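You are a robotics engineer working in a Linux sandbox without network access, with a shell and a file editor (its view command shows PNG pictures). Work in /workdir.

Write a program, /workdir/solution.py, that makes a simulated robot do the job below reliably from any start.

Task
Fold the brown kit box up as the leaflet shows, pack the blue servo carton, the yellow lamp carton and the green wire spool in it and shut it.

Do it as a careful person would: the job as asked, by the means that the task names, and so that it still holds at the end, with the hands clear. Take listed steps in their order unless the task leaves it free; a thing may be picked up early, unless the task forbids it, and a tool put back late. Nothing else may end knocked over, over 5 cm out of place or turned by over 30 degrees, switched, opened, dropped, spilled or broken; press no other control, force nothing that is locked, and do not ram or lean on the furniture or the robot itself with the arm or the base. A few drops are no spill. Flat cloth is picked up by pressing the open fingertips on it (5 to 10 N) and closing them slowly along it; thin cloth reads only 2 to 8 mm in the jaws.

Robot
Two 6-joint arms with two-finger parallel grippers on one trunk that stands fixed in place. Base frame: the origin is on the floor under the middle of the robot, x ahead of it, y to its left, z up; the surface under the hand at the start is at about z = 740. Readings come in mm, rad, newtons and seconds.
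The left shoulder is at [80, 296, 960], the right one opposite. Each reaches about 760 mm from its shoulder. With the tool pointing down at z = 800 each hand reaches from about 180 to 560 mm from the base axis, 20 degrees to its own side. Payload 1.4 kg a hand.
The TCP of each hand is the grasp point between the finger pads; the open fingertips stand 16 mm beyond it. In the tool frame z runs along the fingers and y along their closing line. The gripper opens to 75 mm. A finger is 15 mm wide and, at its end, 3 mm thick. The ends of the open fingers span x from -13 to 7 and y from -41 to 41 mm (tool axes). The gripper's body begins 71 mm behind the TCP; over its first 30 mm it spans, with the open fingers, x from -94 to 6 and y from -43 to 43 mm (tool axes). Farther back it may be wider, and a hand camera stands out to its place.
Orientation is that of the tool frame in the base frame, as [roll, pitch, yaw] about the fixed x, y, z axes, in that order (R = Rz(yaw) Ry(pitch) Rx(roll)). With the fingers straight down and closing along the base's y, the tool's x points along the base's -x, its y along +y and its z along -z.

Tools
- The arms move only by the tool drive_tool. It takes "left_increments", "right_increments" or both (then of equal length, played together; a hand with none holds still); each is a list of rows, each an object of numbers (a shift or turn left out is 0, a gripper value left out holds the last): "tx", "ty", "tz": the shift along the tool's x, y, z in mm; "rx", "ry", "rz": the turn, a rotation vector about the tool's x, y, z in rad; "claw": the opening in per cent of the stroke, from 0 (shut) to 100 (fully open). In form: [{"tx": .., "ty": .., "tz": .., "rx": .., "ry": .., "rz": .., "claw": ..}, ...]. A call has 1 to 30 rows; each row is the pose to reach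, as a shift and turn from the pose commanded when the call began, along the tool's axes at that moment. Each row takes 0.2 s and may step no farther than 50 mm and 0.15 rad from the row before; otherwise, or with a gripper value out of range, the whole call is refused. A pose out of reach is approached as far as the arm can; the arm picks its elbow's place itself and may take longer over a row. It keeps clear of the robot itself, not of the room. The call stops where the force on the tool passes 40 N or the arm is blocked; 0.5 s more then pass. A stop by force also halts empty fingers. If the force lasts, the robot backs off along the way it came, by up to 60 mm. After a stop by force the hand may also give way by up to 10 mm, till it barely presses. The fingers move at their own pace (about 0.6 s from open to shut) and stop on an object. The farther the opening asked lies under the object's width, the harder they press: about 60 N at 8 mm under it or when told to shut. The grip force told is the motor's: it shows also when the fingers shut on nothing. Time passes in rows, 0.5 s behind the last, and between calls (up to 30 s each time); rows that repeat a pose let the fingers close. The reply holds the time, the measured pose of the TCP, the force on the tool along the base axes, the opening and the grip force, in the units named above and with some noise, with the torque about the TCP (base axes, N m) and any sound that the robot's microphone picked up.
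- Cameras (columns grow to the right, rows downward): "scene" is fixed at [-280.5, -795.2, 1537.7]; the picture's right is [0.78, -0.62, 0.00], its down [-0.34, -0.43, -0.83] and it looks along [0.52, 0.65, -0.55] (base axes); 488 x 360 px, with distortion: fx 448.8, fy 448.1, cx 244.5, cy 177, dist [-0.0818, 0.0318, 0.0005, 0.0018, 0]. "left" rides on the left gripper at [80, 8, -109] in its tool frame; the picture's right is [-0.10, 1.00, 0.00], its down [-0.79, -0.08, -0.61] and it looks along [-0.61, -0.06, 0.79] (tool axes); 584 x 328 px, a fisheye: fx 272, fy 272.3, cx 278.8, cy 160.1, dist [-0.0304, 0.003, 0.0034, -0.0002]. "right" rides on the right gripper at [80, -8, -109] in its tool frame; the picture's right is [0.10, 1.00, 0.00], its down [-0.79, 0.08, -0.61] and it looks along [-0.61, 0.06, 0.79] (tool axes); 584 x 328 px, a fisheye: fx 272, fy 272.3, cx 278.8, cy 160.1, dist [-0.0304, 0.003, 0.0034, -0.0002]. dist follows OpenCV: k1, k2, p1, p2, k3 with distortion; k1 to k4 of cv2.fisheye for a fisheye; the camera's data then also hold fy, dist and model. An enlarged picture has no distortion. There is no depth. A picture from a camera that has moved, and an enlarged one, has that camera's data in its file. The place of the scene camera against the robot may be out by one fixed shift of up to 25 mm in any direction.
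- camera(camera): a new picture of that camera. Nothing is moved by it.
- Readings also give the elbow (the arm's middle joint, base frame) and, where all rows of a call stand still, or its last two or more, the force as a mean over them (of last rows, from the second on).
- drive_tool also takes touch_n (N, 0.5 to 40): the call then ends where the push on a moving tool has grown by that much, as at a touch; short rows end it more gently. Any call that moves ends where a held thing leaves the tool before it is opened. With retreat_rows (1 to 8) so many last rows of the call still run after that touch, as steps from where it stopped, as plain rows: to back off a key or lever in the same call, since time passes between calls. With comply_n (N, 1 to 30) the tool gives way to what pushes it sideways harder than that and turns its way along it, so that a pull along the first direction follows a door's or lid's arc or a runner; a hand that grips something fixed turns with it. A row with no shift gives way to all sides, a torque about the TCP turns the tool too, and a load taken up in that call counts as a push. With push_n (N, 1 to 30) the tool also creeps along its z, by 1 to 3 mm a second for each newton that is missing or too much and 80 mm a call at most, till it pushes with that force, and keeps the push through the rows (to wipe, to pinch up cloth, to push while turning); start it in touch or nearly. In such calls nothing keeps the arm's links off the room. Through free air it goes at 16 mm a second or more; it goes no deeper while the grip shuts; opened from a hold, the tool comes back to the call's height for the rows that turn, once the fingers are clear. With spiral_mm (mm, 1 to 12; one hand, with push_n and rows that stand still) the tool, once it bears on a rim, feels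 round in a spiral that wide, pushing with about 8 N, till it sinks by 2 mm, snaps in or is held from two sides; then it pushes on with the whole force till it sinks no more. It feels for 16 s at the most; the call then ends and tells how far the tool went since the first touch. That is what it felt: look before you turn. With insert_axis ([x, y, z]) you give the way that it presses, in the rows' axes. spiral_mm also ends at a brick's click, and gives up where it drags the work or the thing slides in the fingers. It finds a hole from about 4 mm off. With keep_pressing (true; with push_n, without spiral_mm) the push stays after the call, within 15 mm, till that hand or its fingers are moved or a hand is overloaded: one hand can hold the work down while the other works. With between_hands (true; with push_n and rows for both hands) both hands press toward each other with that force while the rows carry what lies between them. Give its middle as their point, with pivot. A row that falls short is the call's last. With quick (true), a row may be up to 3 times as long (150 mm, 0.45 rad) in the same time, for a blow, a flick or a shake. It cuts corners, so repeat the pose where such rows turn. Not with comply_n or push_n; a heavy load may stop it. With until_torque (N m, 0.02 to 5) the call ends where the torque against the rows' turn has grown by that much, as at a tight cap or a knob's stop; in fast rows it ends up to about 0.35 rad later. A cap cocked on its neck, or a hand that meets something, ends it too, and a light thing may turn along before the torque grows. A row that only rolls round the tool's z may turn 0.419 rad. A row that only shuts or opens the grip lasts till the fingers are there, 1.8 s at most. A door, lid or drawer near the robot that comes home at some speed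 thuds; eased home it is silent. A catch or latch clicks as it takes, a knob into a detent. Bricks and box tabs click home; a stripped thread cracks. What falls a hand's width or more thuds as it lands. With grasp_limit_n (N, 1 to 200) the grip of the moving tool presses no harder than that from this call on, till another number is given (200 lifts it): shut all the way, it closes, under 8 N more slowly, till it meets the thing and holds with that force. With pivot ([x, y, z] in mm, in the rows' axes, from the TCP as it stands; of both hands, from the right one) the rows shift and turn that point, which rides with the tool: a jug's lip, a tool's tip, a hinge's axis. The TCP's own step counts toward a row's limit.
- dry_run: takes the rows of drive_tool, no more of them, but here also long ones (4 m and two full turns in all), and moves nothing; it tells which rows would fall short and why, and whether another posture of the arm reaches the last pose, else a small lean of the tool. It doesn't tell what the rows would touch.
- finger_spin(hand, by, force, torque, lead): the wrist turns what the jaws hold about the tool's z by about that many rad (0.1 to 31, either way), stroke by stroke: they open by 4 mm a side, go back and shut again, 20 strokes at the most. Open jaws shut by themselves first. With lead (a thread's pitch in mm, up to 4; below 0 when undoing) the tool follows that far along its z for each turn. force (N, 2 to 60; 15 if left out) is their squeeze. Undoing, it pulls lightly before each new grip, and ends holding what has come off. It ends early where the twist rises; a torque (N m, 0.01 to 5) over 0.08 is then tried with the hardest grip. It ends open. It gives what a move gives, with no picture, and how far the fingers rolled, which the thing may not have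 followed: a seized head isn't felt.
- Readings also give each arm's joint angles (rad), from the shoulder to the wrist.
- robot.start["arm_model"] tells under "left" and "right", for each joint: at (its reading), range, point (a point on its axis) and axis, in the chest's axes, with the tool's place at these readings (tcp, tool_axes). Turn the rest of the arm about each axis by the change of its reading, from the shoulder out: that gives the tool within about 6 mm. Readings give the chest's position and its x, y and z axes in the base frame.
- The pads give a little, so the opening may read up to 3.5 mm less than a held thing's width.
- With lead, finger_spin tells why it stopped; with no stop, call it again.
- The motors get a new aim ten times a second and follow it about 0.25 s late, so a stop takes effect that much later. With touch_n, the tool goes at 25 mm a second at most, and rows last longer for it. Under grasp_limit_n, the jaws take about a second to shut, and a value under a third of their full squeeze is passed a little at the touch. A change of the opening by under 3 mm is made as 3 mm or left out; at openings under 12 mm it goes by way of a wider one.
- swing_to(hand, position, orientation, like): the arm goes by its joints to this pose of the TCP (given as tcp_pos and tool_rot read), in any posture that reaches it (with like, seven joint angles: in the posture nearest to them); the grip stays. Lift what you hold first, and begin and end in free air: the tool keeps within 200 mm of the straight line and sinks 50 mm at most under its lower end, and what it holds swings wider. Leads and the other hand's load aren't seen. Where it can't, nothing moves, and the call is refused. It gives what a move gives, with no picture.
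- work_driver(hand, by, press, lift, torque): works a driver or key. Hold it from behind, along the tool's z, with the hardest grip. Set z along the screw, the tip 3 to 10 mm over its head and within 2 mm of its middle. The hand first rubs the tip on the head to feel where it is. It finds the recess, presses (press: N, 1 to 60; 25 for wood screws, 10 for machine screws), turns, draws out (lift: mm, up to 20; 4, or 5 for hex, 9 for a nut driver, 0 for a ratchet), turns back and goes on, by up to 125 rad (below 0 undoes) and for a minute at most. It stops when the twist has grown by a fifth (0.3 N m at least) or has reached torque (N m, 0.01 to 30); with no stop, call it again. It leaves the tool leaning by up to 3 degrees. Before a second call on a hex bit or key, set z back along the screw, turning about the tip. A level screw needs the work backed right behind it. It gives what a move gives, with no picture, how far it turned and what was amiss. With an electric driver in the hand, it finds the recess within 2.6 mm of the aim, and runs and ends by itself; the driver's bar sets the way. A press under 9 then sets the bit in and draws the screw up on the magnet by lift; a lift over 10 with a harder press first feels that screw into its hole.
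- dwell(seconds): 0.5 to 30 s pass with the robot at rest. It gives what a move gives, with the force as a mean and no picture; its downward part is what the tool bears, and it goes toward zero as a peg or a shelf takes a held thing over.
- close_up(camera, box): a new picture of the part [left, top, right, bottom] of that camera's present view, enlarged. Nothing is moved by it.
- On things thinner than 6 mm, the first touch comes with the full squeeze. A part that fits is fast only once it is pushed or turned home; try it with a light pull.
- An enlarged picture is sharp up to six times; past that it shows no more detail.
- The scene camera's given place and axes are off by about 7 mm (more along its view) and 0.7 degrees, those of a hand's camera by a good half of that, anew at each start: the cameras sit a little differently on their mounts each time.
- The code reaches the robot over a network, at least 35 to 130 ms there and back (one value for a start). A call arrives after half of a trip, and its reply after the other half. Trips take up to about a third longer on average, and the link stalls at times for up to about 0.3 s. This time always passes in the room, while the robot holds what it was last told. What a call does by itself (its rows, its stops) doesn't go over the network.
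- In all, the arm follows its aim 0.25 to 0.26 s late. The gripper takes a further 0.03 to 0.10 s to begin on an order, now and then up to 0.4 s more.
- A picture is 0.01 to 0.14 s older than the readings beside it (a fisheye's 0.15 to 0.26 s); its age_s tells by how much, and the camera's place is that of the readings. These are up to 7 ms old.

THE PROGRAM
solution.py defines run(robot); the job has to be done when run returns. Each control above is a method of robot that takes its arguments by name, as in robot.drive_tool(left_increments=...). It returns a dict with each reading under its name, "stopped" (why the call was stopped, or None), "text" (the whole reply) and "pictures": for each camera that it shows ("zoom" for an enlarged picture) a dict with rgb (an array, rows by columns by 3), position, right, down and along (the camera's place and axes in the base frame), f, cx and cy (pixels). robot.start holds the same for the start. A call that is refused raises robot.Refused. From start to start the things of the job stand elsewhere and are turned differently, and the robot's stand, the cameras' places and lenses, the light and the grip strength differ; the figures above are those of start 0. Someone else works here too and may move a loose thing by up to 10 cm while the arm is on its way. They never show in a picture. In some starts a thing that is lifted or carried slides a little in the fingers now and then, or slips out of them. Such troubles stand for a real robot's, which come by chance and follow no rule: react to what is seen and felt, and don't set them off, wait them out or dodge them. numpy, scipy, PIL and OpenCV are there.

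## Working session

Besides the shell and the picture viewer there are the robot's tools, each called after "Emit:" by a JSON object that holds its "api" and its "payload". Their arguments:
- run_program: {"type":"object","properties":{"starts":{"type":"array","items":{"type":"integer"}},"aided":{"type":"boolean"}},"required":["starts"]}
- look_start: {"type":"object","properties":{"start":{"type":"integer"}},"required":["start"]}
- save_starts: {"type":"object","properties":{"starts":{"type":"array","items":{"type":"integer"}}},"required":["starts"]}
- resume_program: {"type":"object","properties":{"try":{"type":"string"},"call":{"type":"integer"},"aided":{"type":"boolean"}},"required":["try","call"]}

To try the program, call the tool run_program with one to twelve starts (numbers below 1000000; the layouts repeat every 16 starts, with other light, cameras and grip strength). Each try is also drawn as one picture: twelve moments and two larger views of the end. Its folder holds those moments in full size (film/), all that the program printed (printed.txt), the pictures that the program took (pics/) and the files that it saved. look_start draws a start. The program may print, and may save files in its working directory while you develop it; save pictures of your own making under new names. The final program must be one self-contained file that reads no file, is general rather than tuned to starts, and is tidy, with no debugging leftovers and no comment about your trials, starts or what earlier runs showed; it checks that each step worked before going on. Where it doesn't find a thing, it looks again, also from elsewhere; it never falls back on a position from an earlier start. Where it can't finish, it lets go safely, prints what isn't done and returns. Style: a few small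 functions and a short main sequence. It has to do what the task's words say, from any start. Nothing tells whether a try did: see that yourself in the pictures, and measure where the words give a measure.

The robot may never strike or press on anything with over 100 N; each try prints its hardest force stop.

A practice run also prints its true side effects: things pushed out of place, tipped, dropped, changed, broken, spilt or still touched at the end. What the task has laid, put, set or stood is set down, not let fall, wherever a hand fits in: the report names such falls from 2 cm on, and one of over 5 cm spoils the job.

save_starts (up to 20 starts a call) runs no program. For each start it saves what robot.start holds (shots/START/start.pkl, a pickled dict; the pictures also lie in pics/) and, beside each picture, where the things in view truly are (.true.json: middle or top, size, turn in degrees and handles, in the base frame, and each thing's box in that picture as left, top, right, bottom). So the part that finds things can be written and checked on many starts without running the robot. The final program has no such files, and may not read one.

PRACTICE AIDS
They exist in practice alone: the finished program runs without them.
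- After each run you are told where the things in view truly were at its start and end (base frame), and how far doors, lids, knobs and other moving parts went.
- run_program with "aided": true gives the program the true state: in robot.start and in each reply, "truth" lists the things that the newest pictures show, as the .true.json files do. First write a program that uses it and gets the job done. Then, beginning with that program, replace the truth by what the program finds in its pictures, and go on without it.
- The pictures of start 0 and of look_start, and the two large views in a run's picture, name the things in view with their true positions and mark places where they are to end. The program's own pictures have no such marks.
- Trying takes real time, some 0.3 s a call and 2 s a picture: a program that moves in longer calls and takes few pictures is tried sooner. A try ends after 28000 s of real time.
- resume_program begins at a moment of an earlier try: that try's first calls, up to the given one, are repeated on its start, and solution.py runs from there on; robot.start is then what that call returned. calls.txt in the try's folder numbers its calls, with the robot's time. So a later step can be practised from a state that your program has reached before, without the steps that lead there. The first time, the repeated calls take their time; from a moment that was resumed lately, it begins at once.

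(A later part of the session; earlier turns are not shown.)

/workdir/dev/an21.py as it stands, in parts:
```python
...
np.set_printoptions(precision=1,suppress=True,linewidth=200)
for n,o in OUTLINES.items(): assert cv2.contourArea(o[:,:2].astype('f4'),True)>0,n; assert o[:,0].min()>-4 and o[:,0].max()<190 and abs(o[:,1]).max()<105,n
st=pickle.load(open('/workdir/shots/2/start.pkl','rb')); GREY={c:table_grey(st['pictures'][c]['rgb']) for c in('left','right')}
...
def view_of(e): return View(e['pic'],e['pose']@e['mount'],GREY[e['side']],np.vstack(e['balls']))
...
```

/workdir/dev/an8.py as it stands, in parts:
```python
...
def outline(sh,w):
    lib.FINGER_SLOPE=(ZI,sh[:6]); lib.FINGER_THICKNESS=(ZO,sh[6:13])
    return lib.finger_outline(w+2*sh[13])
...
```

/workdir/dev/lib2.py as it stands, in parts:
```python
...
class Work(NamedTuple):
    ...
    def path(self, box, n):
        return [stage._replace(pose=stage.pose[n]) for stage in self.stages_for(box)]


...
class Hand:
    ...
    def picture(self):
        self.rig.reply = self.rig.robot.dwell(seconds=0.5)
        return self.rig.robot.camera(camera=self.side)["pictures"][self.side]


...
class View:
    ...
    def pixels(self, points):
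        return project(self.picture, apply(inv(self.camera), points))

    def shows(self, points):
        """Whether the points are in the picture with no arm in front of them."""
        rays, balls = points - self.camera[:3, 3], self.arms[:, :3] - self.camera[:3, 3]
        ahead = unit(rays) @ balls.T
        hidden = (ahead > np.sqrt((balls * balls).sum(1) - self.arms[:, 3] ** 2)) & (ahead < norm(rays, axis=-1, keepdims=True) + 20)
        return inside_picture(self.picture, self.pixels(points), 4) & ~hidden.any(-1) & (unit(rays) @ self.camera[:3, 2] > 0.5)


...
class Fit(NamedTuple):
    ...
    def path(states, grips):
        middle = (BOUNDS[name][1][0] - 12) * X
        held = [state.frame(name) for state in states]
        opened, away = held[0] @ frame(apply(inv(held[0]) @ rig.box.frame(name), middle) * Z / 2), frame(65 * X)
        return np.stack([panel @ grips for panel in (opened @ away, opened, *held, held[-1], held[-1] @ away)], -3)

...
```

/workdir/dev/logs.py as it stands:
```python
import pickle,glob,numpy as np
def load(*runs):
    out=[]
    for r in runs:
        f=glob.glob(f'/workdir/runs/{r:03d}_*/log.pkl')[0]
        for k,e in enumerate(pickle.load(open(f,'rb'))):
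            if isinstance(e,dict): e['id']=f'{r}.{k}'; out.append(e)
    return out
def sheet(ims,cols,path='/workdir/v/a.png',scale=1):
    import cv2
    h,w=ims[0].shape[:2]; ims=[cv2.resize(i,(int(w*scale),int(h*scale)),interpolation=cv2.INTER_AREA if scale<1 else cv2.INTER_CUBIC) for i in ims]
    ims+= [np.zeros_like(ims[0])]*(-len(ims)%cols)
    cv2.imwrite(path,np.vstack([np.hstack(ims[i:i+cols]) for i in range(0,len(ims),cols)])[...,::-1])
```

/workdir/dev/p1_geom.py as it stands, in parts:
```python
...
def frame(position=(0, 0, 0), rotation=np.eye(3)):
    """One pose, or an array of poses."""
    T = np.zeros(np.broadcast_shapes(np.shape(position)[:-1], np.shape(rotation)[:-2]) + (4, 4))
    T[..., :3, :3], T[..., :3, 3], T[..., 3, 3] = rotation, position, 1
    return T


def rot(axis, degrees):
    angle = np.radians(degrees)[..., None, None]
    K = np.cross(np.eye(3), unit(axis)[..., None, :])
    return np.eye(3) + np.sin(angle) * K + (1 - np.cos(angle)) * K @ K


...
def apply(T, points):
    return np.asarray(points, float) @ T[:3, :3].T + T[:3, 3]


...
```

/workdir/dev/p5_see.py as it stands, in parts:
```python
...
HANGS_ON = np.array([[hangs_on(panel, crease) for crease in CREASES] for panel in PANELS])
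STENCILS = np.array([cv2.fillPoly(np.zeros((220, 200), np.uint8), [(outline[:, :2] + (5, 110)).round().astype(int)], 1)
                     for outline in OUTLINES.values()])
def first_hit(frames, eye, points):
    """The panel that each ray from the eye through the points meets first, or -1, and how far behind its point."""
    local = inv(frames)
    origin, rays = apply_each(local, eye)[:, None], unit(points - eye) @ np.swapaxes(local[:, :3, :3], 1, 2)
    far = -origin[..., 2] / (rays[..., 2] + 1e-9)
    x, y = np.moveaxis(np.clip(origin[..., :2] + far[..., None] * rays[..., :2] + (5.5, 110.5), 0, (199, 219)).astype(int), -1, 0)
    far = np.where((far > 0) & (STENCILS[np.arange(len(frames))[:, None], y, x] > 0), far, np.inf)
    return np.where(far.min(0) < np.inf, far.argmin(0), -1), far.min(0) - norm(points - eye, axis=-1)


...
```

```bash
cd /workdir/dev; cat p7_lid.py; cat x19.py x20.py; cat fake.py t13.py
```

```text
# ---------------------------------------------------------------- the lid

BACK = ("back wall", "lid", "lid flap")
WINGS = ("right lid wing", "left lid wing")


def raise_lid(rig):
    """Slip the shut fingers under the flap and push the lid and the back wall up."""
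    along, tilt, lean, side = grid((-30, 0, 30), (46, 52, 58), np.arange(-40, 41, 5), (1, -1))
    turns = rot(X, -tilt) @ rot(Y, lean) @ rot(Z, 90 + 90 * side) @ DOWN
    tips = np.c_[low_corner(turns), 0 * side, 0 * side + TIP_Z]

    def stages_for(box):
        stages = []
        for wall, lid, spot, under, force in ((0, 0, 212, -10, 0), (0, 0, 184, -7.5, 0), (5, 3, 172, 2, 0.3), (10, 14, 160, 4, 0.5), (12, 30, 135, 4, 0.7),
                                              (12, 43, 90, 4, 0.7), (12, 52, 45, 4, 0.7), (14, 52, 8, 4, 1), (32, 40, 6, 4, 3), (52, 34, 6, 4, 4),
                                              (72, 32, 6, 4, 4.5), (91, 32, 6, 4, 6)):
            bent = box.folded({"back wall": wall, "lid": lid})
            tip = apply(inv(box.pose) @ bent.frame("lid"), (spot, 0, -under))
            poses = box.pose @ frame(tip + np.multiply.outer(along, X), turns) @ frame(-tips)
            stages.append(Stage(bent, poses, 0, force * bent.frame("lid", lid * (spot > 20))[:3, 2]))
        return from_above(stages)

    work = Work(stages_for, ["table", *BACK], abs(lean) / 80 + abs(along) / 150 + abs(tilt - 55) / 40)
    hand, stages, _ = take_places(rig, work, holding(rig, (-50, -55), (50, 0)))
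    bend(hand, stages, 3)
    rig.reply = rig.robot.dwell(seconds=6)
    trace(hand, 'held')
    rig.box = rig.box.folded({"back wall": 47, "lid": 22})
    leave(hand, frame(rig.box.pose[:3, :3] @ (0, 130, 10)) @ hand.goal)


def twist(rig, name, peak):
    """Pinch a wing or the flap of the raised lid and turn it round its crease."""
    (low, high), random = BOUNDS[name], rig.random
    tips, lean = random.uniform((12, low[1], 0), (high[0], high[1], 0), (9000, 3)), random.uniform(-90, 90, 9000)
    grips = frame(tips, rot(Z, lean) @ rot(Y, -90) @ rot(Z, random.choice((90, 270), 9000))) @ frame(-TIP)
    outline = OUTLINES[name][:, :2].astype(np.float32)
    inside = np.array([[cv2.pointPolygonTest(outline, p[:2], True) for p in apply(grip, (TIP, TIP - 14 * Z, TIP - 42 * Z))] for grip in grips])
    grips = grips[(inside[:, 0] > 10) & (inside[:, 1] > 5) & (inside[:, 2] < 0)]
    held = inv(rig.box.frame("lid")) @ rig.box.frame(name, peak) @ grips
    fingers = finger_points(CARD) @ np.swapaxes(held[:, :3, :3], 1, 2) + held[:, None, :3, 3]
    cramped = (CARD / 2 + 3 - np.where(fingers[..., 0] < BOUNDS["lid"][1][0], fingers[..., 2], 50).min(1)).clip(0)
    rest, last, planned = rig.box.angles[name], set_of(peak), min(peak, 138)

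    def stages_for(box):
        steps = [(rest, 50, 45), (rest, 0, 45), *((a, 0, 0) for a in np.linspace(rest, planned, 5)), (last, 0, 30), (last, 55, 30)]
        return [Stage(box.folded({name: angle}), box.frame(name, angle) @ grips @ frame(-back * Z), width) for angle, back, width in steps]

    hand, stages, _ = take_places(rig, Work(stages_for, [*BACK, name], cramped / 4), holding(rig, (-50, -55), (50, 10)))
    grip = inv(stages[1][0].frame(name)) @ stages[1][1]
    hand.drive(hand.plan(stages[0][1]) + hand.plan(stages[1][1], 15) + hand.plan(stages[1][1], 0)[-1:] * 3)
    trace(hand, f'pinched {apply(grip, TIP)} {grip[:3, 2]} {apply(inv(truth(rig).frame(name)) @ inv(rig.shift) @ hand.pose(), TIP)}')
    hand.move(*(rig.box.frame(name, angle) @ grip for angle in np.linspace(rest, peak, 8)))
    rig.reply = rig.robot.dwell(seconds=6 if peak > planned else 0.5)
    trace(hand, 'held')
    hand.move(*(rig.box.frame(name, angle) @ grip for angle in np.linspace(peak, last, 4)))
    hand.drive(linger(hand.plan(stages[-2].pose, 30), 2))
    rig.box = stages[-1][0]
    leave(hand, stages[-1][1])


def lowering():
    """The work of the hand behind the lid: one finger pushes it over near its hinge, the other comes to rest on the back wall."""
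    along, lean, side = grid((-30, 0, 30), np.arange(-30, 31, 5), (1, -1))

    def stages_for(box):
        wall, lid, stages = box.angles["back wall"], box.angles["lid"], []
        for angles, off, tilt, width, force in (((wall, lid), 45, 58, 10, 0), ((wall, lid), 12, 58, 10, 0), ((wall / 2 + 45, lid + 8), 0, 55, 20, 1.5),
                                                ((90, lid + 16), 0, 50, 36, 3.5), ((90, lid / 2 + 36), 0, 47, 38, 4.5),
                                                ((90, 52), 0, 45, 38, 5), ((90, 62), 0, 45, 38, 5.5)):
            bent = box.folded(dict(zip(BACK, angles)))
            turns = rot(X, -tilt) @ rot(Y, lean) @ rot(Z, 90 + 90 * side) @ DOWN
            tips = np.c_[low_corner(turns), side * (width / 2 + 1.5), 0 * side + TIP_Z]
            tip = apply(inv(box.pose) @ bent.frame("lid"), (30, 0, -CARD / 2)) + off * Y
            poses = box.pose @ frame(tip + np.multiply.outer(along, X), turns) @ frame(-tips)
            stages.append(Stage(bent, poses, width, force * bent.frame("lid")[:3, 2]))
        return stages

    return Work(stages_for, BACK, abs(lean) / 60 + abs(along) / 150)


def tucking():
    """The work of the hand in front: it holds the front wall down, then its fingers straddle the flap's crease and lead the flap in."""
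    along, lean, side = grid((-30, 0, 30), np.arange(-35, 36, 5), (1, -1))

    def stages_for(box):
        flap = box.angles["lid flap"]

        def stage(state, tip, tilt, width, force=(0, 0, 0)):
            turns = rot(X, tilt) @ rot(Y, lean) @ rot(Z, 90 + 90 * side) @ DOWN
            tips = np.c_[low_corner(turns), -side * (width / 2 + 1), 0 * side + TIP_Z]
            return Stage(state, box.pose @ frame(np.add(tip, np.multiply.outer(along, X)), turns) @ frame(-tips), width, box.pose[:3, :3] @ force)

        def straddle(lid, angle, loose=0, tilt=None, down=1):
            bent = box.folded(dict(zip(BACK, (90, lid, angle))))
            panels = [inv(box.pose) @ bent.frame(name) for name in BACK[1:]]
            top, front = apply(panels[0], (131, 0, -CARD / 2)), apply(panels[1], (24, 0, -CARD / 2))
            _, y, z = top - front
            force = -0.15 * (angle - flap) * panels[0][:3, 0] * (tilt is None) - down * Z
            return stage(bent, top, np.degrees(np.arctan2(z, y)) if tilt is None else tilt, np.hypot(y, z) + loose, force)

        closing = box.folded({"back wall": 90, "lid": 50})
        return [stage(box, (0, -78, 121), 30, 0), stage(closing, (0, -78, 53), 30, 0), stage(closing, (0, -110, 75), 30, 0),
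                stage(closing, (0, -100, 170), 15, 10), stage(closing, (0, -10, 175), 5, 46), straddle(52, flap, 4, 5, 0), straddle(62, flap, 2, 5),
                straddle(65, flap + 14), straddle(67, flap / 2 + 60), straddle(69, 105), straddle(74, 105), straddle(79, 104),
                straddle(81, 98, 8, 15, 3), straddle(86, 94, 12, 5, 5), straddle(90, 90, 12, 0, 10)]

    return Work(stages_for, [*FRONT, "lid", "lid flap"], abs(lean) / 70 + abs(along) / 150)


def shut_lid(rig):
    """Push the lid over till its wings are inside, tuck the flap in and press the lid home."""
    hand, stages, tuck = take_places(rig, lowering(), tucking())
    bend(hand, stages, 3)
    rig.tuck=[((s.box.pose,s.box.angles),*s[1:]) for s in tuck]; rig.worker=hand.side; mark(rig,'lowered')
    finish(rig, hand, tuck)


def finish(rig, hand, tuck):
    helper = hand.other
    helper.drive(helper.plan(helper.goal) + [row for stage in tuck[:3] for row in helper.plan(stage.pose, stage.width)])
    trace(helper,f'off {(apply(hand.pose(),TIP)-apply(hand.goal,TIP)) @ rig_axes(hand)}')
    bend(helper, tuck[3:], 4, rig.box.pose[:3, :3] @ (0, -2, -5), 1)
    rig.reply = rig.robot.dwell(seconds=3)
    trace(helper,'pressed')
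    rig.box = tuck[-1].box
    hand.move(hand.goal, hand.goal @ frame(-60 * Z))
    trace(helper,'rear off')
    helper.move(helper.goal, frame(70 * Z) @ helper.goal)
    observe(helper); print(show(rig.box))
def st(hand,tag):
    rig=hand.rig; b=truth(rig); a=[TRUE[n] for n in FRONT]
    tab=apply(inv(b.pose)@b.frame('inner wall'),(48.8,0,0))
    print(tag,'w%.1f F%.0f'%(hand.opening(),rig.reply[hand.side+'_gripper_force']),a,'tab y%.1f z%.1f'%(tab[1]+81.5,tab[2]),apply(inv(rig.box.pose) @ hand.pose(), TIP),rig.reply['stopped'])
def main(robot):
    rig=load_state(robot,'049_start2/end.pkl')
    hand=rig.hands[rig.worker=='right']; p=rig.path[-1]
    hand.move(frame(80*Z)@p); hand.other.move(hand.other.goal, frame(70 * Z) @ hand.other.goal)
    observe(hand); st(hand,'free'); print(show(rig.box))
    top=rig.box.pose@frame((0,-75,52),rot(Z,90)@DOWN)@frame(-TIP)
    if hand.chain.solve(top)[1]<0.2: top=rig.box.pose@frame((0,-75,52),rot(Z,-90)@DOWN)@frame(-TIP)
    hand.other.park()
    hand.travel(frame(40*Z)@top,0); hand.move(frame(10*Z)@top); hand.move(top,step=8)
    for f in (5,10,15,20):
        rows=hand.plan(top,0,-f*Z,TIP); hand.drive(rows+rows[-1:]*4); st(hand,f'press {f}')
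    hand.move(top,frame(60*Z)@top); observe(hand); st(hand,'free'); print(show(rig.box))
    hand.park(); rig.reply=robot.camera(camera='scene'); st(hand,'parked');  print(show(truth(rig)))
    mark(rig,'front')
def wing(rig,name):
    for _ in range(4):
        if rig.box.angles[name]>=83: return
        for peak in (156,125,100,0):
            if set_of(peak)<rig.box.angles[name]+8 and peak<150: raise OutOfReach('no gain')
            try: twist(rig,name,peak); break
            except OutOfReach: print('cannot',peak)
def main(robot):
    rig=load_state(robot,'052_start2/flap_pried.pkl')
    raise_lid(rig); mark(rig,'raised')
    if rig.box.angles['back wall']<30: return
    slide(rig,'right side',frame((430,-30,740),rot(Z,128)))
    wing(rig,'left lid wing'); mark(rig,'lwing')
    pass
    slide(rig,'right side',frame((430,30,740),rot(Z,52)))
    wing(rig,'right lid wing'); mark(rig,'rwing')
    twist(rig,'lid flap',105); mark(rig,'flap')
    slide(rig,'right side',frame((430,0,740),rot(Z,120))); slide(rig,'right side',frame((410,-10,740),rot(Z,170))); mark(rig,'ready')
    shut_lid(rig)
"""kinematic stand-in for the robot: catches coding errors, refusals and reach problems"""
import sys,pickle,importlib.util,numpy as np
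from scipy.spatial.transform import Rotation
spec=importlib.util.spec_from_file_location('sol','/workdir/solution.py'); S=importlib.util.module_from_spec(spec); spec.loader.exec_module(S)
class Fake:
    class Refused(Exception): pass
    def __init__(s,i=2):
        s.start=pickle.load(open(f'/workdir/shots/{i}/start.pkl','rb')); s.r=dict(s.start); s.r['stopped']=None; s.r['text']=''; s.r.pop('truth',None); s.t=0; s.calls=0
        s.T={h:S.frame(s.r[h+'_tcp_pos'],Rotation.from_euler('xyz',s.r[h+'_tool_rot']).as_matrix()) for h in('left','right')}
    def rep(s,dt):
        s.t+=dt; s.calls+=1; s.r=dict(s.r,clock=s.t)
        for h,T in s.T.items(): s.r[h+'_tcp_pos']=T[:3,3].tolist(); s.r[h+'_tool_rot']=Rotation.from_matrix(T[:3,:3]).as_euler('xyz').tolist()
        return s.r
    def drive_tool(s,**k):
        for h in s.T:
            rows=k.get(h+'_increments')
            if rows:
                assert 1<=len(rows)<=30; last=np.eye(4); n=len(rows)
                for r in rows:
                    D=S.exp6(np.array([r[a] for a in('tx','ty','tz','rx','ry','rz')])); d=S.log6(np.linalg.inv(last)@D); last=D
                    assert np.linalg.norm(d[:3])<=50 and np.linalg.norm(d[3:])<=.15,d
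                s.T[h]=s.T[h]@D; s.r[h+'_gripper_width']=r['claw']*.75
        return s.rep(.6+.2*n)
    def swing_to(s,hand,position,orientation): s.T[hand]=S.frame(position,Rotation.from_euler('xyz',orientation).as_matrix()); return s.rep(1.5)
    def dwell(s,seconds): return s.rep(seconds+.6)
    def camera(s,camera): return s.rep(.1)
from fake import *
import time
globals().update({k:v for k,v in vars(S).items() if not k.startswith('__')})
S.observe=lambda h:None; S.trace=lambda *a:None; S.truth=lambda rig: rig.box
def fresh(path='050_start2/end.pkl'):
    f=Fake(2); rig=S.load_state(f,path)
    for h in rig.hands: f.T[h.side]=h.command
    rig.reply=f.dwell(1); return rig
def attempt(tag,fn,*a):
    t=time.time(); print('==',tag)
    try: fn(*a)
    except S.Trouble as e: print('TROUBLE',e)
    print('   cpu',round(time.time()-t,1))
if __name__=='__main__':
    rig=fresh(); attempt('pry',pry,rig,'lid flap'); rig.box=rig.box.folded({'lid flap':18}); attempt('raise',raise_lid,rig)
    for bw,lid in ((45,0),(50,20)):
        rig=fresh(); rig.box=rig.box.folded({'lid flap':18,'back wall':bw,'lid':lid})
        for n,p in (('left lid wing',155),('right lid wing',155),('lid flap',115)): attempt(n,twist,rig,n,p)
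```

```bash
cd /workdir/dev; python - <<'E'
import re
s=open('p5_see.py').read()
s=s.replace("np.zeros((220, 200), np.uint8), [(outline[:, :2] + (5, 110))","np.zeros((220, 280), np.uint8), [(outline[:, :2] + 110)")
s=s.replace("+ (5.5, 110.5), 0, (199, 219))","+ 110.5, 0, (279, 219))")
open('p5_see.py','w').write(s)
s=open('an21.py').read()
s=s.replace("o[:,0].min()>-4 and o[:,0].max()<190","o[:,0].min()>-100 and o[:,0].max()<165")
open('an21.py','w').write(s)
E
cat mk.sh; ./mk.sh x20.py; OMP_NUM_THREADS=1 python an21.py
```

```text
#!/bin/sh
cd /workdir/dev; cat p1_geom.py p2_cam.py p3_box.py p4_hand.py $(ls p5_*.py 2>/dev/null) p6_fold.py $(ls p7_*.py 2>/dev/null) > lib2.py; cat lib2.py x_common.py $1 > ../solution.py; python3 -m py_compile ../solution.py
45.0 185 15 [-1.4 -0.2] 0.6 [1.3 2.  0.4] rs-3/2.6
45.1 169 35 [-1.7  0.4] 0.3 [1.3 2.  0.4] 
45.2 131 10 [-0.3 -1.6] -0.0 [1.2 2.1 0.4] 
45.3 167 7 [-0.9 -1.3] -0.1 [1.2 2.  0.4] 
45.4 129 22 [ 0.2 -5. ] 0.4 [1.3 1.7 0.4] 
45.5 137 42 [4.2 1.3] 0.6 [1.3 1.9 0.4] 
45.6 226 13 [-1.   0.5] -0.1 [1.3 1.3 0.3] 
45.7 256 17 [-0.8  0.3] -0.2 [1.3 1.3 0.3] 
45.8 160 28 [0.5 1.9] -0.5 [1.4 1.4 0.3] rs-4/0.9
45.9 179 48 [-1.8 -0.7] -0.1 [1.5 1.3 0.3] 
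45.10 226 20 [-0.2  1. ] -0.2 [1.3 1.3 0.3] rs-3/1.1
45.11 251 14 [-0.5 -0.5] -0.4 [1.3 1.3 0.3] rfe-4/0.9
45.12 218 26 [-1.2 -0.2] -0.2 [1.4 1.3 0.3] rfe-4/1.1
45.13 252 19 [-3.  -1.3] 0.0 [1.4 1.2 0.3] rfe-4/0.8
45.14 234 15 [-4.1 -1.1] 0.2 [1.2 1.5 0.3] 
45.15 219 12 [-1. -0.] -0.3 [1.2 1.4 0.3] rs-3/0.8
45.16 173 12 [ 0.7 -0.3] -0.3 [1.3 1.3 0.3] 
45.17 183 21 [ 0.2 -1.1] -0.3 [1.4 1.2 0.3] 
45.18 62 16 [ 0.5 -0.4] -0.2 [1.5 1.5 0.4] 
45.19 136 16 [0.3 0.2] -0.2 [1.5 1.3 0.3] lfe-4/1.6
45.20 159 30 [-0.1 -1.1] 0.3 [1.4 1.4 0.3] 
45.21 185 69 [1.7 2.5] 0.8 [1.4 1.3 0.3] 
45.22 199 20 [-1.4 -2.4] 0.5 [1.3 1.4 0.3] rbe-3/1.0
45.23 193 32 [-2.2  0.2] -0.0 [1.4 1.3 0.3] rbe-4/1.0 lfe+3/2.6 lbe-4/1.9
46.0 184 16 [-2.1  0.2] -0.1 [1.4 1.2 0.3] rfe+3/1.8
46.1 196 19 [-2.3 -1.1] -0.2 [1.5 1.2 0.3] rfe+3/2.0
46.2 189 20 [0.6 1.6] -0.2 [1.3 1.2 0.3] lbe+3/1.8
46.3 204 19 [-0.4 -0.6] -0.5 [1.4 1.3 0.3] rs+3/2.5
46.4 188 22 [0.2 1.2] -0.8 [1.4 1.2 0.3] lbe+3/1.9
46.5 194 21 [-1.7  1.6] -0.3 [1.5 1.3 0.3] rfe-4/2.1
46.6 154 16 [0.6 1.6] -0.0 [1.2 1.7 0.3] 
46.7 193 14 [1.5 0.7] 0.2 [1.2 1.5 0.3] 
46.8 153 33 [-0.8 -3.4] 0.2 [1.3 1.5 0.3] rfe-6/2.5
46.9 228 20 [-2.1 -1.7] 0.4 [1.2 1.5 0.3] 
46.10 162 17 [-0.7  0.7] 0.4 [1.8 1.5 0.4] 
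46.11 212 21 [-0.7 -0.2] -0.3 [1.4 1.4 0.4] 
50.0 198 62 [ 0.4 -1.9] -0.1 [1.6 1.6 0.4] fw-4/1.2
50.1 239 37 [ 0.6 -0.2] -0.4 [1.5 1.2 0.3] rfe-4/1.1 lfe-4/1.0
52.0 245 26 [ 0.3 -1.6] 0.4 [1.2 1.3 0.3] 
52.1 278 32 [-0.8 -0.2] 0.2 [1.2 1.3 0.3] 
52.2 174 26 [-0.1 -0.4] 0.3 [1.5 1.4 0.3] lfe+8/2.4
52.3 190 34 [ 0.7 -0.3] 0.4 [1.4 1.5 0.3] 
52.4 198 41 [ 0.3 -0.7] 0.3 [1.6 1.1 0.3] 
52.5 221 25 [-0.3  0.8] 0.2 [1.7 1.2 0.3] fw-7/2.6
52.6 195 32 [1.  0.6] 0.4 [1.6 1.2 0.3] rs+6/2.6
52.7 259 25 [0.4 0.5] 0.1 [1.7 1.2 0.3] fw-5/2.8
52.8 136 43 [-0.2  2.2] -0.4 [2.  1.8 0.4] lbe-3/2.9
52.9 85 9 [0.9 0.2] 0.2 [2.  1.4 0.4] 
53.0 118 32 [ 1.1 -1.1] 0.6 [2.1 1.7 0.5] 
53.1 138 11 [1.6 1.8] 0.3 [1.8 1.2 0.4] 
53.2 171 60 [2.8 1. ] -0.3 [1.3 1.5 0.3] fw+3/1.3
53.3 188 70 [ 2.4 -1.5] -0.0 [1.3 1.5 0.3] fw+3/1.6 rs+5/0.7 rbe+4/2.1 ls-5/1.0
53.4 160 27 [2.6 1.7] 0.6 [1.7 1.8 0.3] 
53.5 215 105 [0.5 1.6] -0.3 [1.5 1.6 0.3] 
53.6 174 82 [-1.9  0.2] -0.6 [1.2 1.3 0.4] fw-4/1.2 ls+3/1.0 lbe+8/1.2
53.7 140 108 [-5.1 -1.9] -0.5 [1.2 1.4 0.4] ls-10/3.0
53.8 163 39 [-2.   1.6] -0.8 [1.7 1.9 0.4] fw-3/2.0 lf-9/3.0 rbe-3/2.0
53.9 282 67 [-0.5  1.6] -0.3 [1.5 1.5 0.3] fw-8/1.8 rlw-4/1.6
54.0 171 37 [ 0.  -1.9] -0.3 [1.2 2.  0.4] fw+4/2.0 ls+4/1.1 lfe+8/2.6
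54.1 140 60 [-0.3 -3.9] -0.2 [1.3 2.1 0.4] fw-5/2.4 ls+4/1.0
54.2 9 46 [-3.1  3.6] -1.6 [2.9 2.2 0.9] bw-6/2.6 l+3/2.9
54.3 199 53 [ 2.3 -2.3] 0.5 [1.6 1.5 0.4] lfe+11/2.3
54.4 141 55 [2.3 2.2] -0.2 [1.4 1.8 0.4] 
54.5 88 90 [ 4.1 -0.5] -0.3 [1.4 1.6 0.5] fw-13/1.9
54.6 101 24 [3.9 2. ] 0.4 [1.7 1.6 0.5] bw+8/1.8 lf-13/2.1
55.0 105 5 [4.2 0.8] 0.5 [1.7 1.5 0.4] 
55.1 144 35 [0. 1.] -0.1 [1.5 2.  0.4] bw+3/2.2 l-3/2.3 rs+4/2.4
0.21136198470841594
0 64 [0.9 2.9 4.4]
1 84 [0.8 3.5 5.3]
1.5 53 [ 1.2  3.6 10.6]
2 51 [ 2.   7.9 11.9]
3 269 [ 3.1  6.9 11.1]
```

View /workdir/v/a.png

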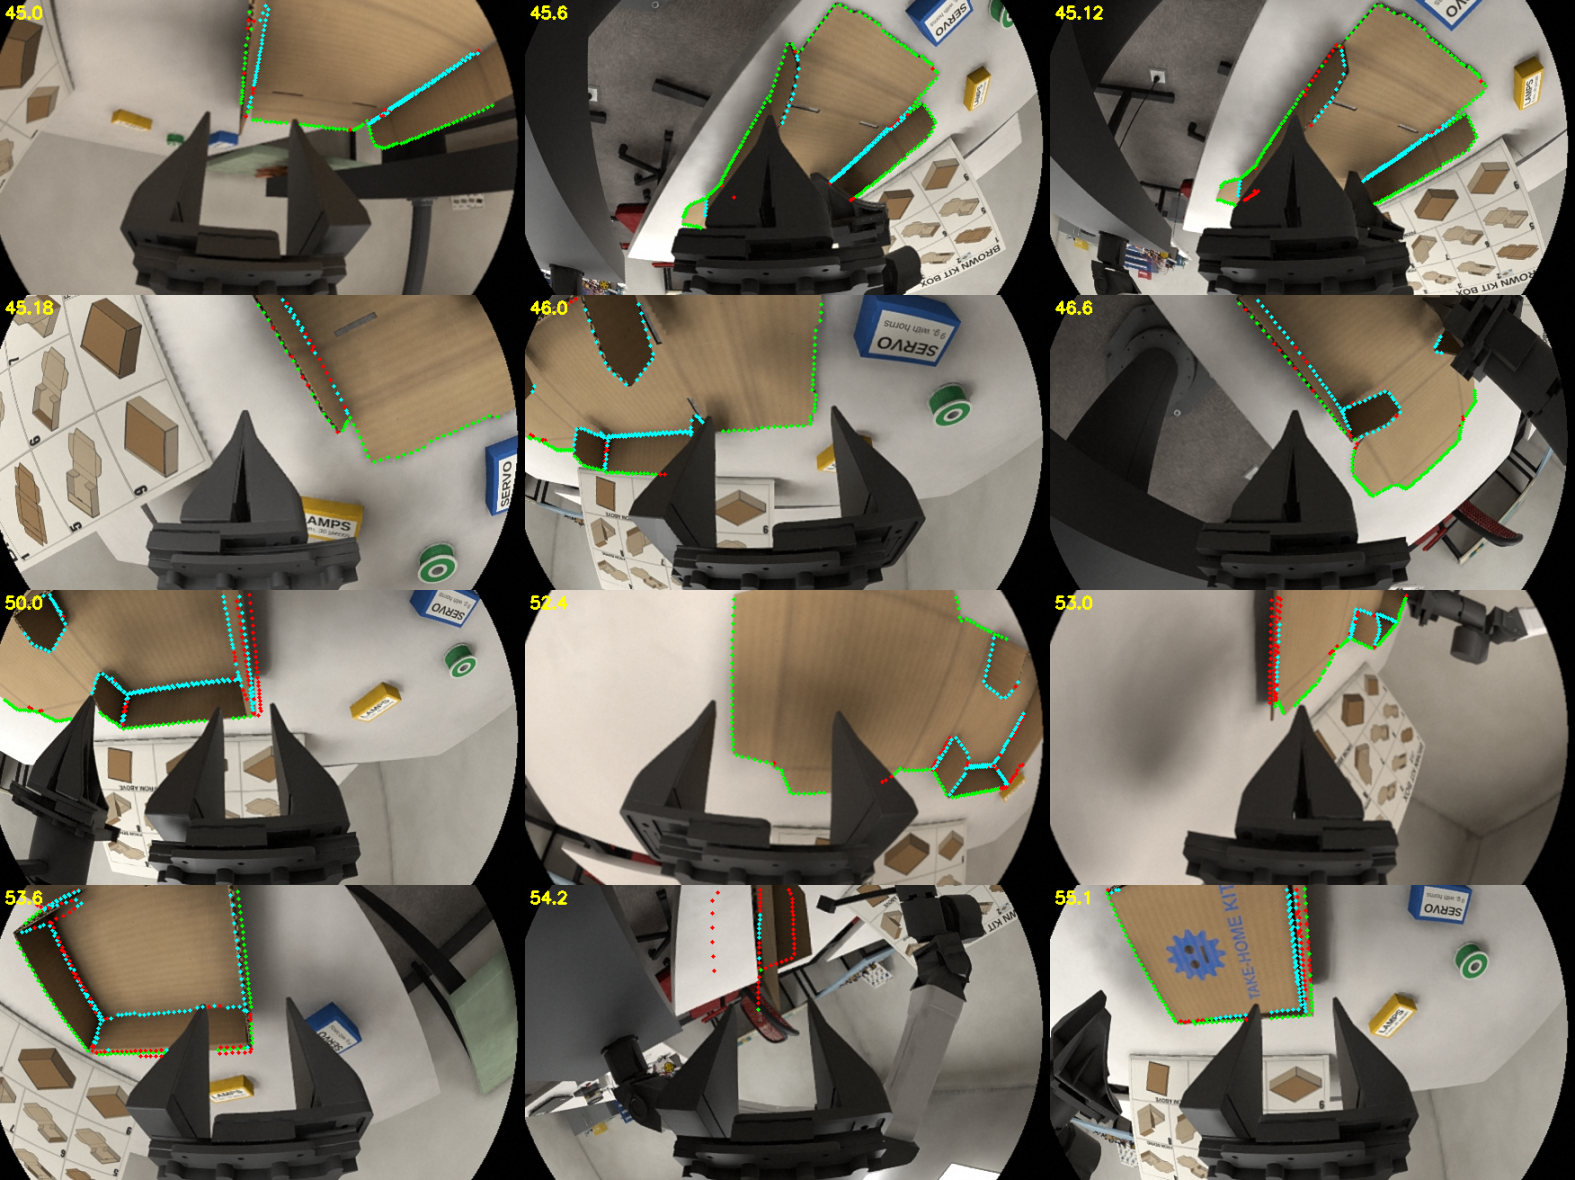

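```bash
cd /workdir/dev; cat layouts.py; cat old_x_common.py | head -90; python - <<'E'
import json
d=json.load(open('/workdir/shots/13/pics/000_scene.true.json')) if __import__('os').path.exists('/workdir/shots/13/pics/000_scene.true.json') else None
import glob; print(glob.glob('/workdir/shots/13/*')+glob.glob('/workdir/shots/13/pics/*'))
for t in (d if isinstance(d,list) else d.get('things',d)):
    if not t['name'].startswith('brown kit box '): print(t)
E
```

```text
import json,glob,numpy as np
def things(i):
    seen={}
    for f in sorted(glob.glob(f'/workdir/shots/{i}/pics/*.true.json')):
        d=json.load(open(f)); L=d if isinstance(d,list) else d.get('things',d)
        for t in L:
            if 'centre' in t: seen[t['name']]=t
    return seen
if __name__=='__main__':
  for i in range(16):
    s=things(i); b=s['brown kit box']; a=np.radians(b['yaw']); R=np.array([[np.cos(a),-np.sin(a)],[np.sin(a),np.cos(a)]])
    loc=lambda p: tuple(int(v) for v in (np.array(p[:2])-b['centre'][:2])@R)
    print(i,b['centre'][:2],b['yaw'],'L',loc((60,300)),'R',loc((60,-300)),{k[:5]:loc(t['centre'])+((round((t['yaw']-b['yaw'])%360),) if 'leaf' in k else ()) for k,t in s.items() if not k.startswith('brown kit box')})

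import pickle, time
np.set_printoptions(precision=1,suppress=True,linewidth=200)
LOG=[]
def truth_box(r):
    b=[t for t in r['truth'] if t['name']=='brown kit box'][0]
    return frame([b['centre'][0],b['centre'][1],740],rot(Z,b['yaw']))
def angles(r):
    return {t['name'][14:]:t['now'] for t in r.get('truth',[]) if 'moves' in t and abs(t['now'])>0.5}
def tool(z,x):
    z=unit(z); x=unit(x-np.dot(x,z)*z); return np.c_[x,np.cross(z,x),z]
def radial_pose(h,p,tilt,roll):
    a=unit(np.r_[p[:2]-h.chain.base,0]); z=np.sin(np.radians(tilt))*a-np.cos(np.radians(tilt))*Z
    return frame(p,tool(z,-a)@rot(Z,roll))
def park(h):
    s=-h.chain.sign
    h.swing(radial_pose(h,np.array([300,s*330,980.]),0,0))
def cal_views(h,B,n=6):
    rng=np.random.default_rng(1); P=apply(B,flat_samples()[0]); pic=h.robot.start['pictures'][h.side]; C=[]
    for k in range(600):
        p=apply(B,rng.uniform((-60,-120,90),(160,200,200)))
        T=radial_pose(h,p,rng.uniform(-15,45),0); T[:3,:3]=rot(rng.normal(size=3),rng.uniform(0,30))@T[:3,:3]@rot(Z,rng.uniform(-100,100))
        q,room=h.chain.solve(T)
        if room<.15 or (T@h.mount)[2,3]<TABLE_Z+120: continue
        u=project(pic,apply(inv(T@h.mount),P)); vis=(abs(u[:,0]-280)<250)&(u[:,1]>5)&(u[:,1]<200)
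        if vis.mean()>.5 and u[vis].std(0).min()>45: C.append((T,np.diag([1,1,1,300,300,300])@h.chain.jacobian(q),q))
    H=np.eye(6)*1e3; out=[]
    for k in range(n):
        i=int(np.argmax([min([norm(q-o) for _,o in out]+[9])+(1/(1+norm(q-[.6,.8,1.2,.9,1.57,.3])) if not out else 0) for T,J,q in C]))
        out.append((C[i][0],C[i][2]))
    out.sort(key=lambda e:e[1][5]); print('views',len(C))
    return [T for T,q in out]
def calibrate(hands,B):
    from scipy.optimize import least_squares
    obs=[]
    for h in hands:
        for o in hands:
            if o is not h: park(o)
        first=True
        for T in cal_views(h,B):
            h.swing(T); pic=h.look()
            if first:
                z=h.robot.close_up(camera=h.side,box=[170,90,380,300])['pictures']['zoom']
                m0=h.mount; h.mount,share=fit_mount(z,h.mount,h.opening()); first=False
                print('mount',h.side,log6(inv(m0)@h.mount),share,log6(inv(m0)@fit_mount(pic,m0,h.opening())[0])); LOG.append(('finger',h.side,h.reply,z))
            Tc,info=fit_flat(pic,inv(B)@h.pose()@h.mount)
            LOG.append(('cal',h.side,h.reply,pic))
            if info[1]>110 and info[1]>.7*info[0]: obs.append((h,h.reading(),Tc@inv(h.mount)))
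            else: print('bad fit',info)
    def res(x):
        for k,h in enumerate(hands): h.offsets=x[6*k:6*k+6]
        Bx=B@exp6(np.r_[x[12:14],0,0,0,x[14]])
        return np.r_[np.concatenate([log6(inv(h.pose(r))@Bx@T)*[1,1,1,300,300,300] for h,r,T in obs]),x[:12]/0.03,x[12:14]/30]
    s=least_squares(res,np.zeros(15),x_scale=[.01]*12+[1,1,.01]); res(s.x)
    print('offsets',np.degrees(s.x[:12]),'box',s.x[12:],'rms',s.fun[:-14].reshape(-1,6).std(0))
    for h in hands: h.goal=h.pose()
    return B@exp6(np.r_[s.x[12:14],0,0,0,s.x[14]])
def save_state(hands,B,name='state.pkl'):
    pickle.dump(([{k:v for k,v in h.__dict__.items() if k not in('robot','chain')} for h in hands],B,[h.chain.__dict__ for h in hands]),open(name,'wb'))
def load_state(robot,path):
    ds,B,cs=pickle.load(open(path,'rb')); hands=[]
    for d,c in zip(ds,cs):
        h=Hand.__new__(Hand); h.load=np.zeros(6); h.width=75.; h.__dict__.update(d); h.robot=robot; h.chain=Chain.__new__(Chain); h.chain.__dict__.update(c); hands.append(h)
    return hands,B
def run(robot):
    try: main(robot)
    finally: pickle.dump(LOG,open('log.pkl','wb'))

def refit(h,B,rngs=(12,8,5,3,2,2)):
    pic=h.look(); Tc,info=fit_flat(pic,inv(B)@h.pose()@h.mount,rngs); Bn=h.pose()@h.mount@inv(Tc)
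    LOG.append(('look',h.side,h.reply,pic,Bn))
    print('  refit',h.side,log6(inv(B)@Bn)*[1,1,1,57,57,57],[int(i) for i in info]); return Bn
def zoom_at(robot,cam,p,size,pic=None):
    pic=pic or robot.start['pictures'].get(cam)
    u=project(pic,apply(inv(camera_pose(pic)),p)); H,W=pic['rgb'].shape[:2]
    a=size/2; b=a*(H/W if cam=='scene' else 1); u=np.clip(u,[a,b],[W-a-1,H-b-1])
    return robot.close_up(camera=cam,box=[int(u[0]-a),int(u[1]-b),int(u[0]+a),int(u[1]+b)])
def spectate(h,p,dist=230,elev=25,azs=None):
    """put the hand's camera so that it looks at p"""
    best=None
    for az in (azs or [0]):
        d=np.cos(np.radians(elev))*(rot(Z,az)@unit(np.r_[p[:2]-h.chain.base,0]))-np.sin(np.radians(elev))*Z
        for roll in (0,60,-60,90,-90):
            Rc=tool(d,np.cross(d,Z)*-1)@rot(Z,roll)@rot(X,-15)
            T=frame(p-dist*d,Rc)@inv(h.mount); room=h.chain.solve(T)[1]
            if room>.05 and T[2,3]>810 and (best is None): best=T
    h.swing(best); return h.look()
def tipinfo(h,B,pt):
    return apply(inv(B)@h.pose(),pt)
def at(B,p,Rt,tip):
['/workdir/shots/13/start.pkl', '/workdir/shots/13/pics', '/workdir/shots/13/pics/000_scene.png', '/workdir/shots/13/pics/000_left.json', '/workdir/shots/13/pics/000_left.png', '/workdir/shots/13/pics/000_scene.json', '/workdir/shots/13/pics/000_scene.true.json', '/workdir/shots/13/pics/000_right.true.json', '/workdir/shots/13/pics/000_right.png', '/workdir/shots/13/pics/000_left.true.json', '/workdir/shots/13/pics/000_right.json']
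{'name': 'brown kit box', 'centre': [274.0, -165.0, 741.0], 'size': [183.0, 163.0, 3.0], 'yaw': 140.0, 'tilt': 0, 'foot_top_z': [740.0, 743.0], 'box': [185, 208, 297, 242]}
{'name': 'blue servo carton', 'centre': [517.0, -147.0, 751.0], 'size': [60.0, 42.0, 22.0], 'yaw': -57.0, 'tilt': 0, 'foot_top_z': [740.0, 762.0], 'box': [99, 228, 142, 255]}
{'name': 'yellow lamp carton', 'centre': [533.0, 35.0, 750.0], 'size': [70.0, 36.0, 20.0], 'yaw': 95.0, 'tilt': 0, 'foot_top_z': [740.0, 760.0], 'box': [114, 269, 158, 309]}
{'name': 'green wire spool', 'centre': [473.0, -219.0, 751.0], 'size': [46.0, 45.0, 22.0], 'yaw': -54.0, 'tilt': 0, 'foot_top_z': [740.0, 762.0], 'box': [123, 216, 149, 235]}
{'name': 'box leaflet', 'centre': [350.0, -481.0, 873.0], 'size': [420.0, 193.0, 265.0], 'yaw': -144.0, 'tilt': 0, 'foot_top_z': [740.0, 1005.0], 'box': [69, 84, 235, 219]}
```

```bash
cd /workdir/dev; python layouts.py; python - <<'E'
from logs import *
ims=[pickle.load(open(f'/workdir/shots/{i}/start.pkl','rb'))['pictures']['scene']['rgb'] for i in range(16)]
sheet(ims,4,scale=.85)
for i in range(16):
    s=pickle.load(open(f'/workdir/shots/{i}/start.pkl','rb')); print(i,s['left_tcp_pos'],s['right_tcp_pos'],np.round(s['pictures']['scene']['position']))
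E
```

```text
0 [432.0, -23.0] 163.0 L (450, -200) R (274, 373) {'blue ': (137, -293), 'yello': (-7, -304), 'green': (-192, -282)}
1 [490.0, -44.0] 172.0 L (473, -280) R (390, 313) {'blue ': (11, -270), 'yello': (-52, -356), 'green': (-180, -245), 'folde': (534, -555)}
2 [414.0, -106.0] -162.0 L (211, -495) R (396, 75) {'blue ': (-77, -294), 'yello': (-247, -214), 'green': (-184, -341)}
3 [404.0, -113.0] 167.0 L (428, -325) R (293, 259) {'blue ': (-89, -313), 'yello': (-64, -424), 'green': (48, -282)}
4 [353.0, -169.0] 99.0 L (509, 216) R (-83, 309) {'blue ': (222, -239), 'yello': (68, -266), 'green': (174, -138), 'box l': (-260, -99, 118)}
5 [356.0, -89.0] 171.0 L (353, -337) R (259, 254) {'blue ': (73, -283), 'yello': (-32, -314), 'green': (-159, -239)}
6 [330.0, 0.0] 154.0 L (374, -151) R (111, 387) {'blue ': (-133, -254), 'yello': (35, -314), 'green': (-9, -245)}
7 [428.0, -64.0] 141.0 L (515, -51) R (137, 414) {'blue ': (141, -329), 'yello': (63, -274), 'green': (-72, -340)}
8 [351.0, -79.0] 173.0 L (335, -340) R (261, 254) {'blue ': (-195, -346), 'yello': (43, -271), 'green': (13, -401)}
9 [470.0, -26.0] -171.0 L (353, -386) R (447, 206) {'blue ': (-42, -323), 'yello': (-207, -317), 'green': (-157, -187), 'folde': (331, -666)}
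10 [427.0, -77.0] 147.0 L (513, -116) R (186, 386) {'blue ': (141, -372), 'yello': (-23, -289), 'green': (131, -205)}
11 [454.0, -115.0] 175.0 L (428, -379) R (376, 218) {'blue ': (42, -294), 'yello': (-58, -410), 'green': (-209, -358)}
12 [358.0, -133.0] -166.0 L (184, -492) R (329, 89) {'blue ': (-341, -265), 'yello': (-314, -361), 'green': (-125, -209)}
13 [274.0, -165.0] 140.0 L (462, -218) R (77, 240) {'blue ': (-174, -169), 'yello': (-69, -319), 'green': (-187, -86), 'box l': (-261, 193, 76)}
14 [446.0, 89.0] 163.0 L (430, -88) R (255, 484) {'blue ': (-86, -237), 'yello': (-224, -248), 'green': (-125, -352)}
15 [453.0, 22.0] 148.0 L (480, -27) R (162, 481) {'blue ': (-91, -309), 'yello': (172, -165), 'green': (92, -279)}
0 [318.5, 232.0, 952.2] [271.6, -34.2, 951.6] [-280. -795. 1538.]
1 [231.4, 495.3, 1006.1] [325.5, -76.6, 950.4] [ 281.  588. 1656.]
2 [353.1, 230.9, 992.8] [266.5, -61.8, 992.3] [  50. -615. 1511.]
3 [244.3, 483.3, 992.3] [326.0, -74.5, 950.1] [ 210.  526. 1663.]
4 [264.1, 73.9, 981.1] [338.6, -261.6, 951.3] [ 255.  196. 1688.]
5 [360.5, 162.0, 950.4] [311.1, -123.0, 951.1] [ -15. -632. 1448.]
6 [316.7, 235.0, 1025.1] [272.7, -14.4, 950.0] [ 145.  783. 1034.]
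7 [374.6, 280.8, 950.8] [316.3, -105.0, 950.6] [ 126. -674. 1364.]
8 [328.3, 217.7, 951.7] [267.6, -54.5, 951.6] [-359. -826. 1490.]
9 [220.7, 507.9, 998.0] [269.7, -35.2, 950.2] [  62.  727. 1928.]
10 [289.9, 164.7, 1020.3] [322.9, -86.7, 950.3] [ 340.  573. 1508.]
11 [348.4, 184.8, 950.7] [263.8, -67.6, 972.3] [ 131. -705. 1368.]
12 [311.1, 545.6, 952.6] [323.9, -77.4, 951.3] [ -30. -603. 1540.]
13 [271.6, 12.6, 979.6] [377.9, -296.4, 950.2] [ 649.  588. 1035.]
14 [371.0, 355.5, 951.8] [270.7, -9.5, 950.3] [-190. -511. 2186.]
15 [303.7, 253.3, 1005.2] [272.3, -6.7, 950.2] [ 188. -550. 1429.]
```

View /workdir/v/a.png

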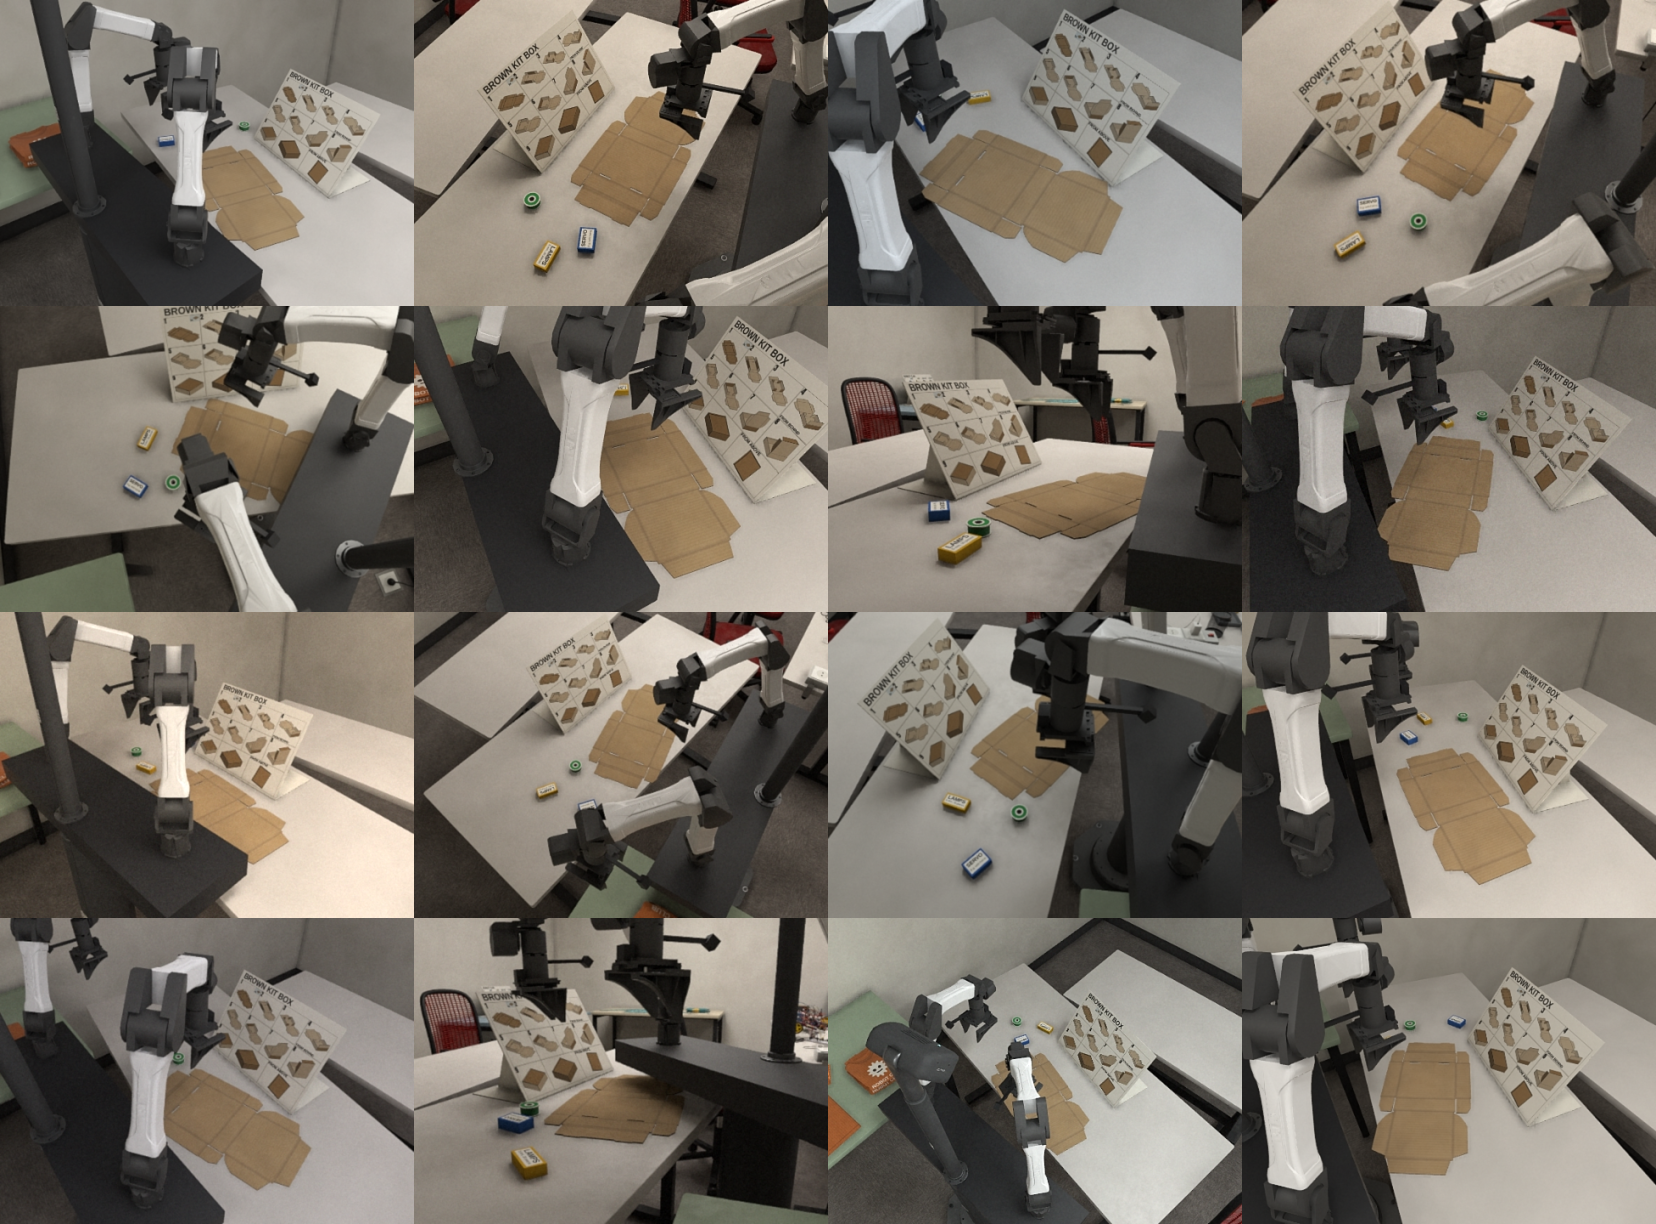

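```bash
cd /workdir/dev; cat > an22.py <<'E'
from an21 import *
L=load(45,46,50,52,53,54,55)
P=frame((744,-144,873),rot(Z,-97)@rot(X,54))
u,v=np.meshgrid(np.arange(-260,261.),np.arange(210,-211.,-1))
pts=apply(P,np.stack([u,v,0*u],-1)); ims=[]; sc=[]
for e in L:
    vw=view_of(e); s=vw.shows(pts[::10,::10]); sc.append(s.mean())
for k in np.argsort(sc)[::-1][[0,1,2,4,6,8]]:
    vw=view_of(L[k]); px=vw.pixels(pts).astype('f4'); im=cv2.remap(vw.picture['rgb'],px[...,0],px[...,1],cv2.INTER_CUBIC)
    for a in range(-200,201,100): cv2.line(im,(260+a,0),(260+a,420),(255,0,0),1); cv2.line(im,(0,210-a),(520,210-a),(255,0,0),1)
    ims.append(im)
sheet(ims,3)
E
python an22.py
```

```text
(no output)
```

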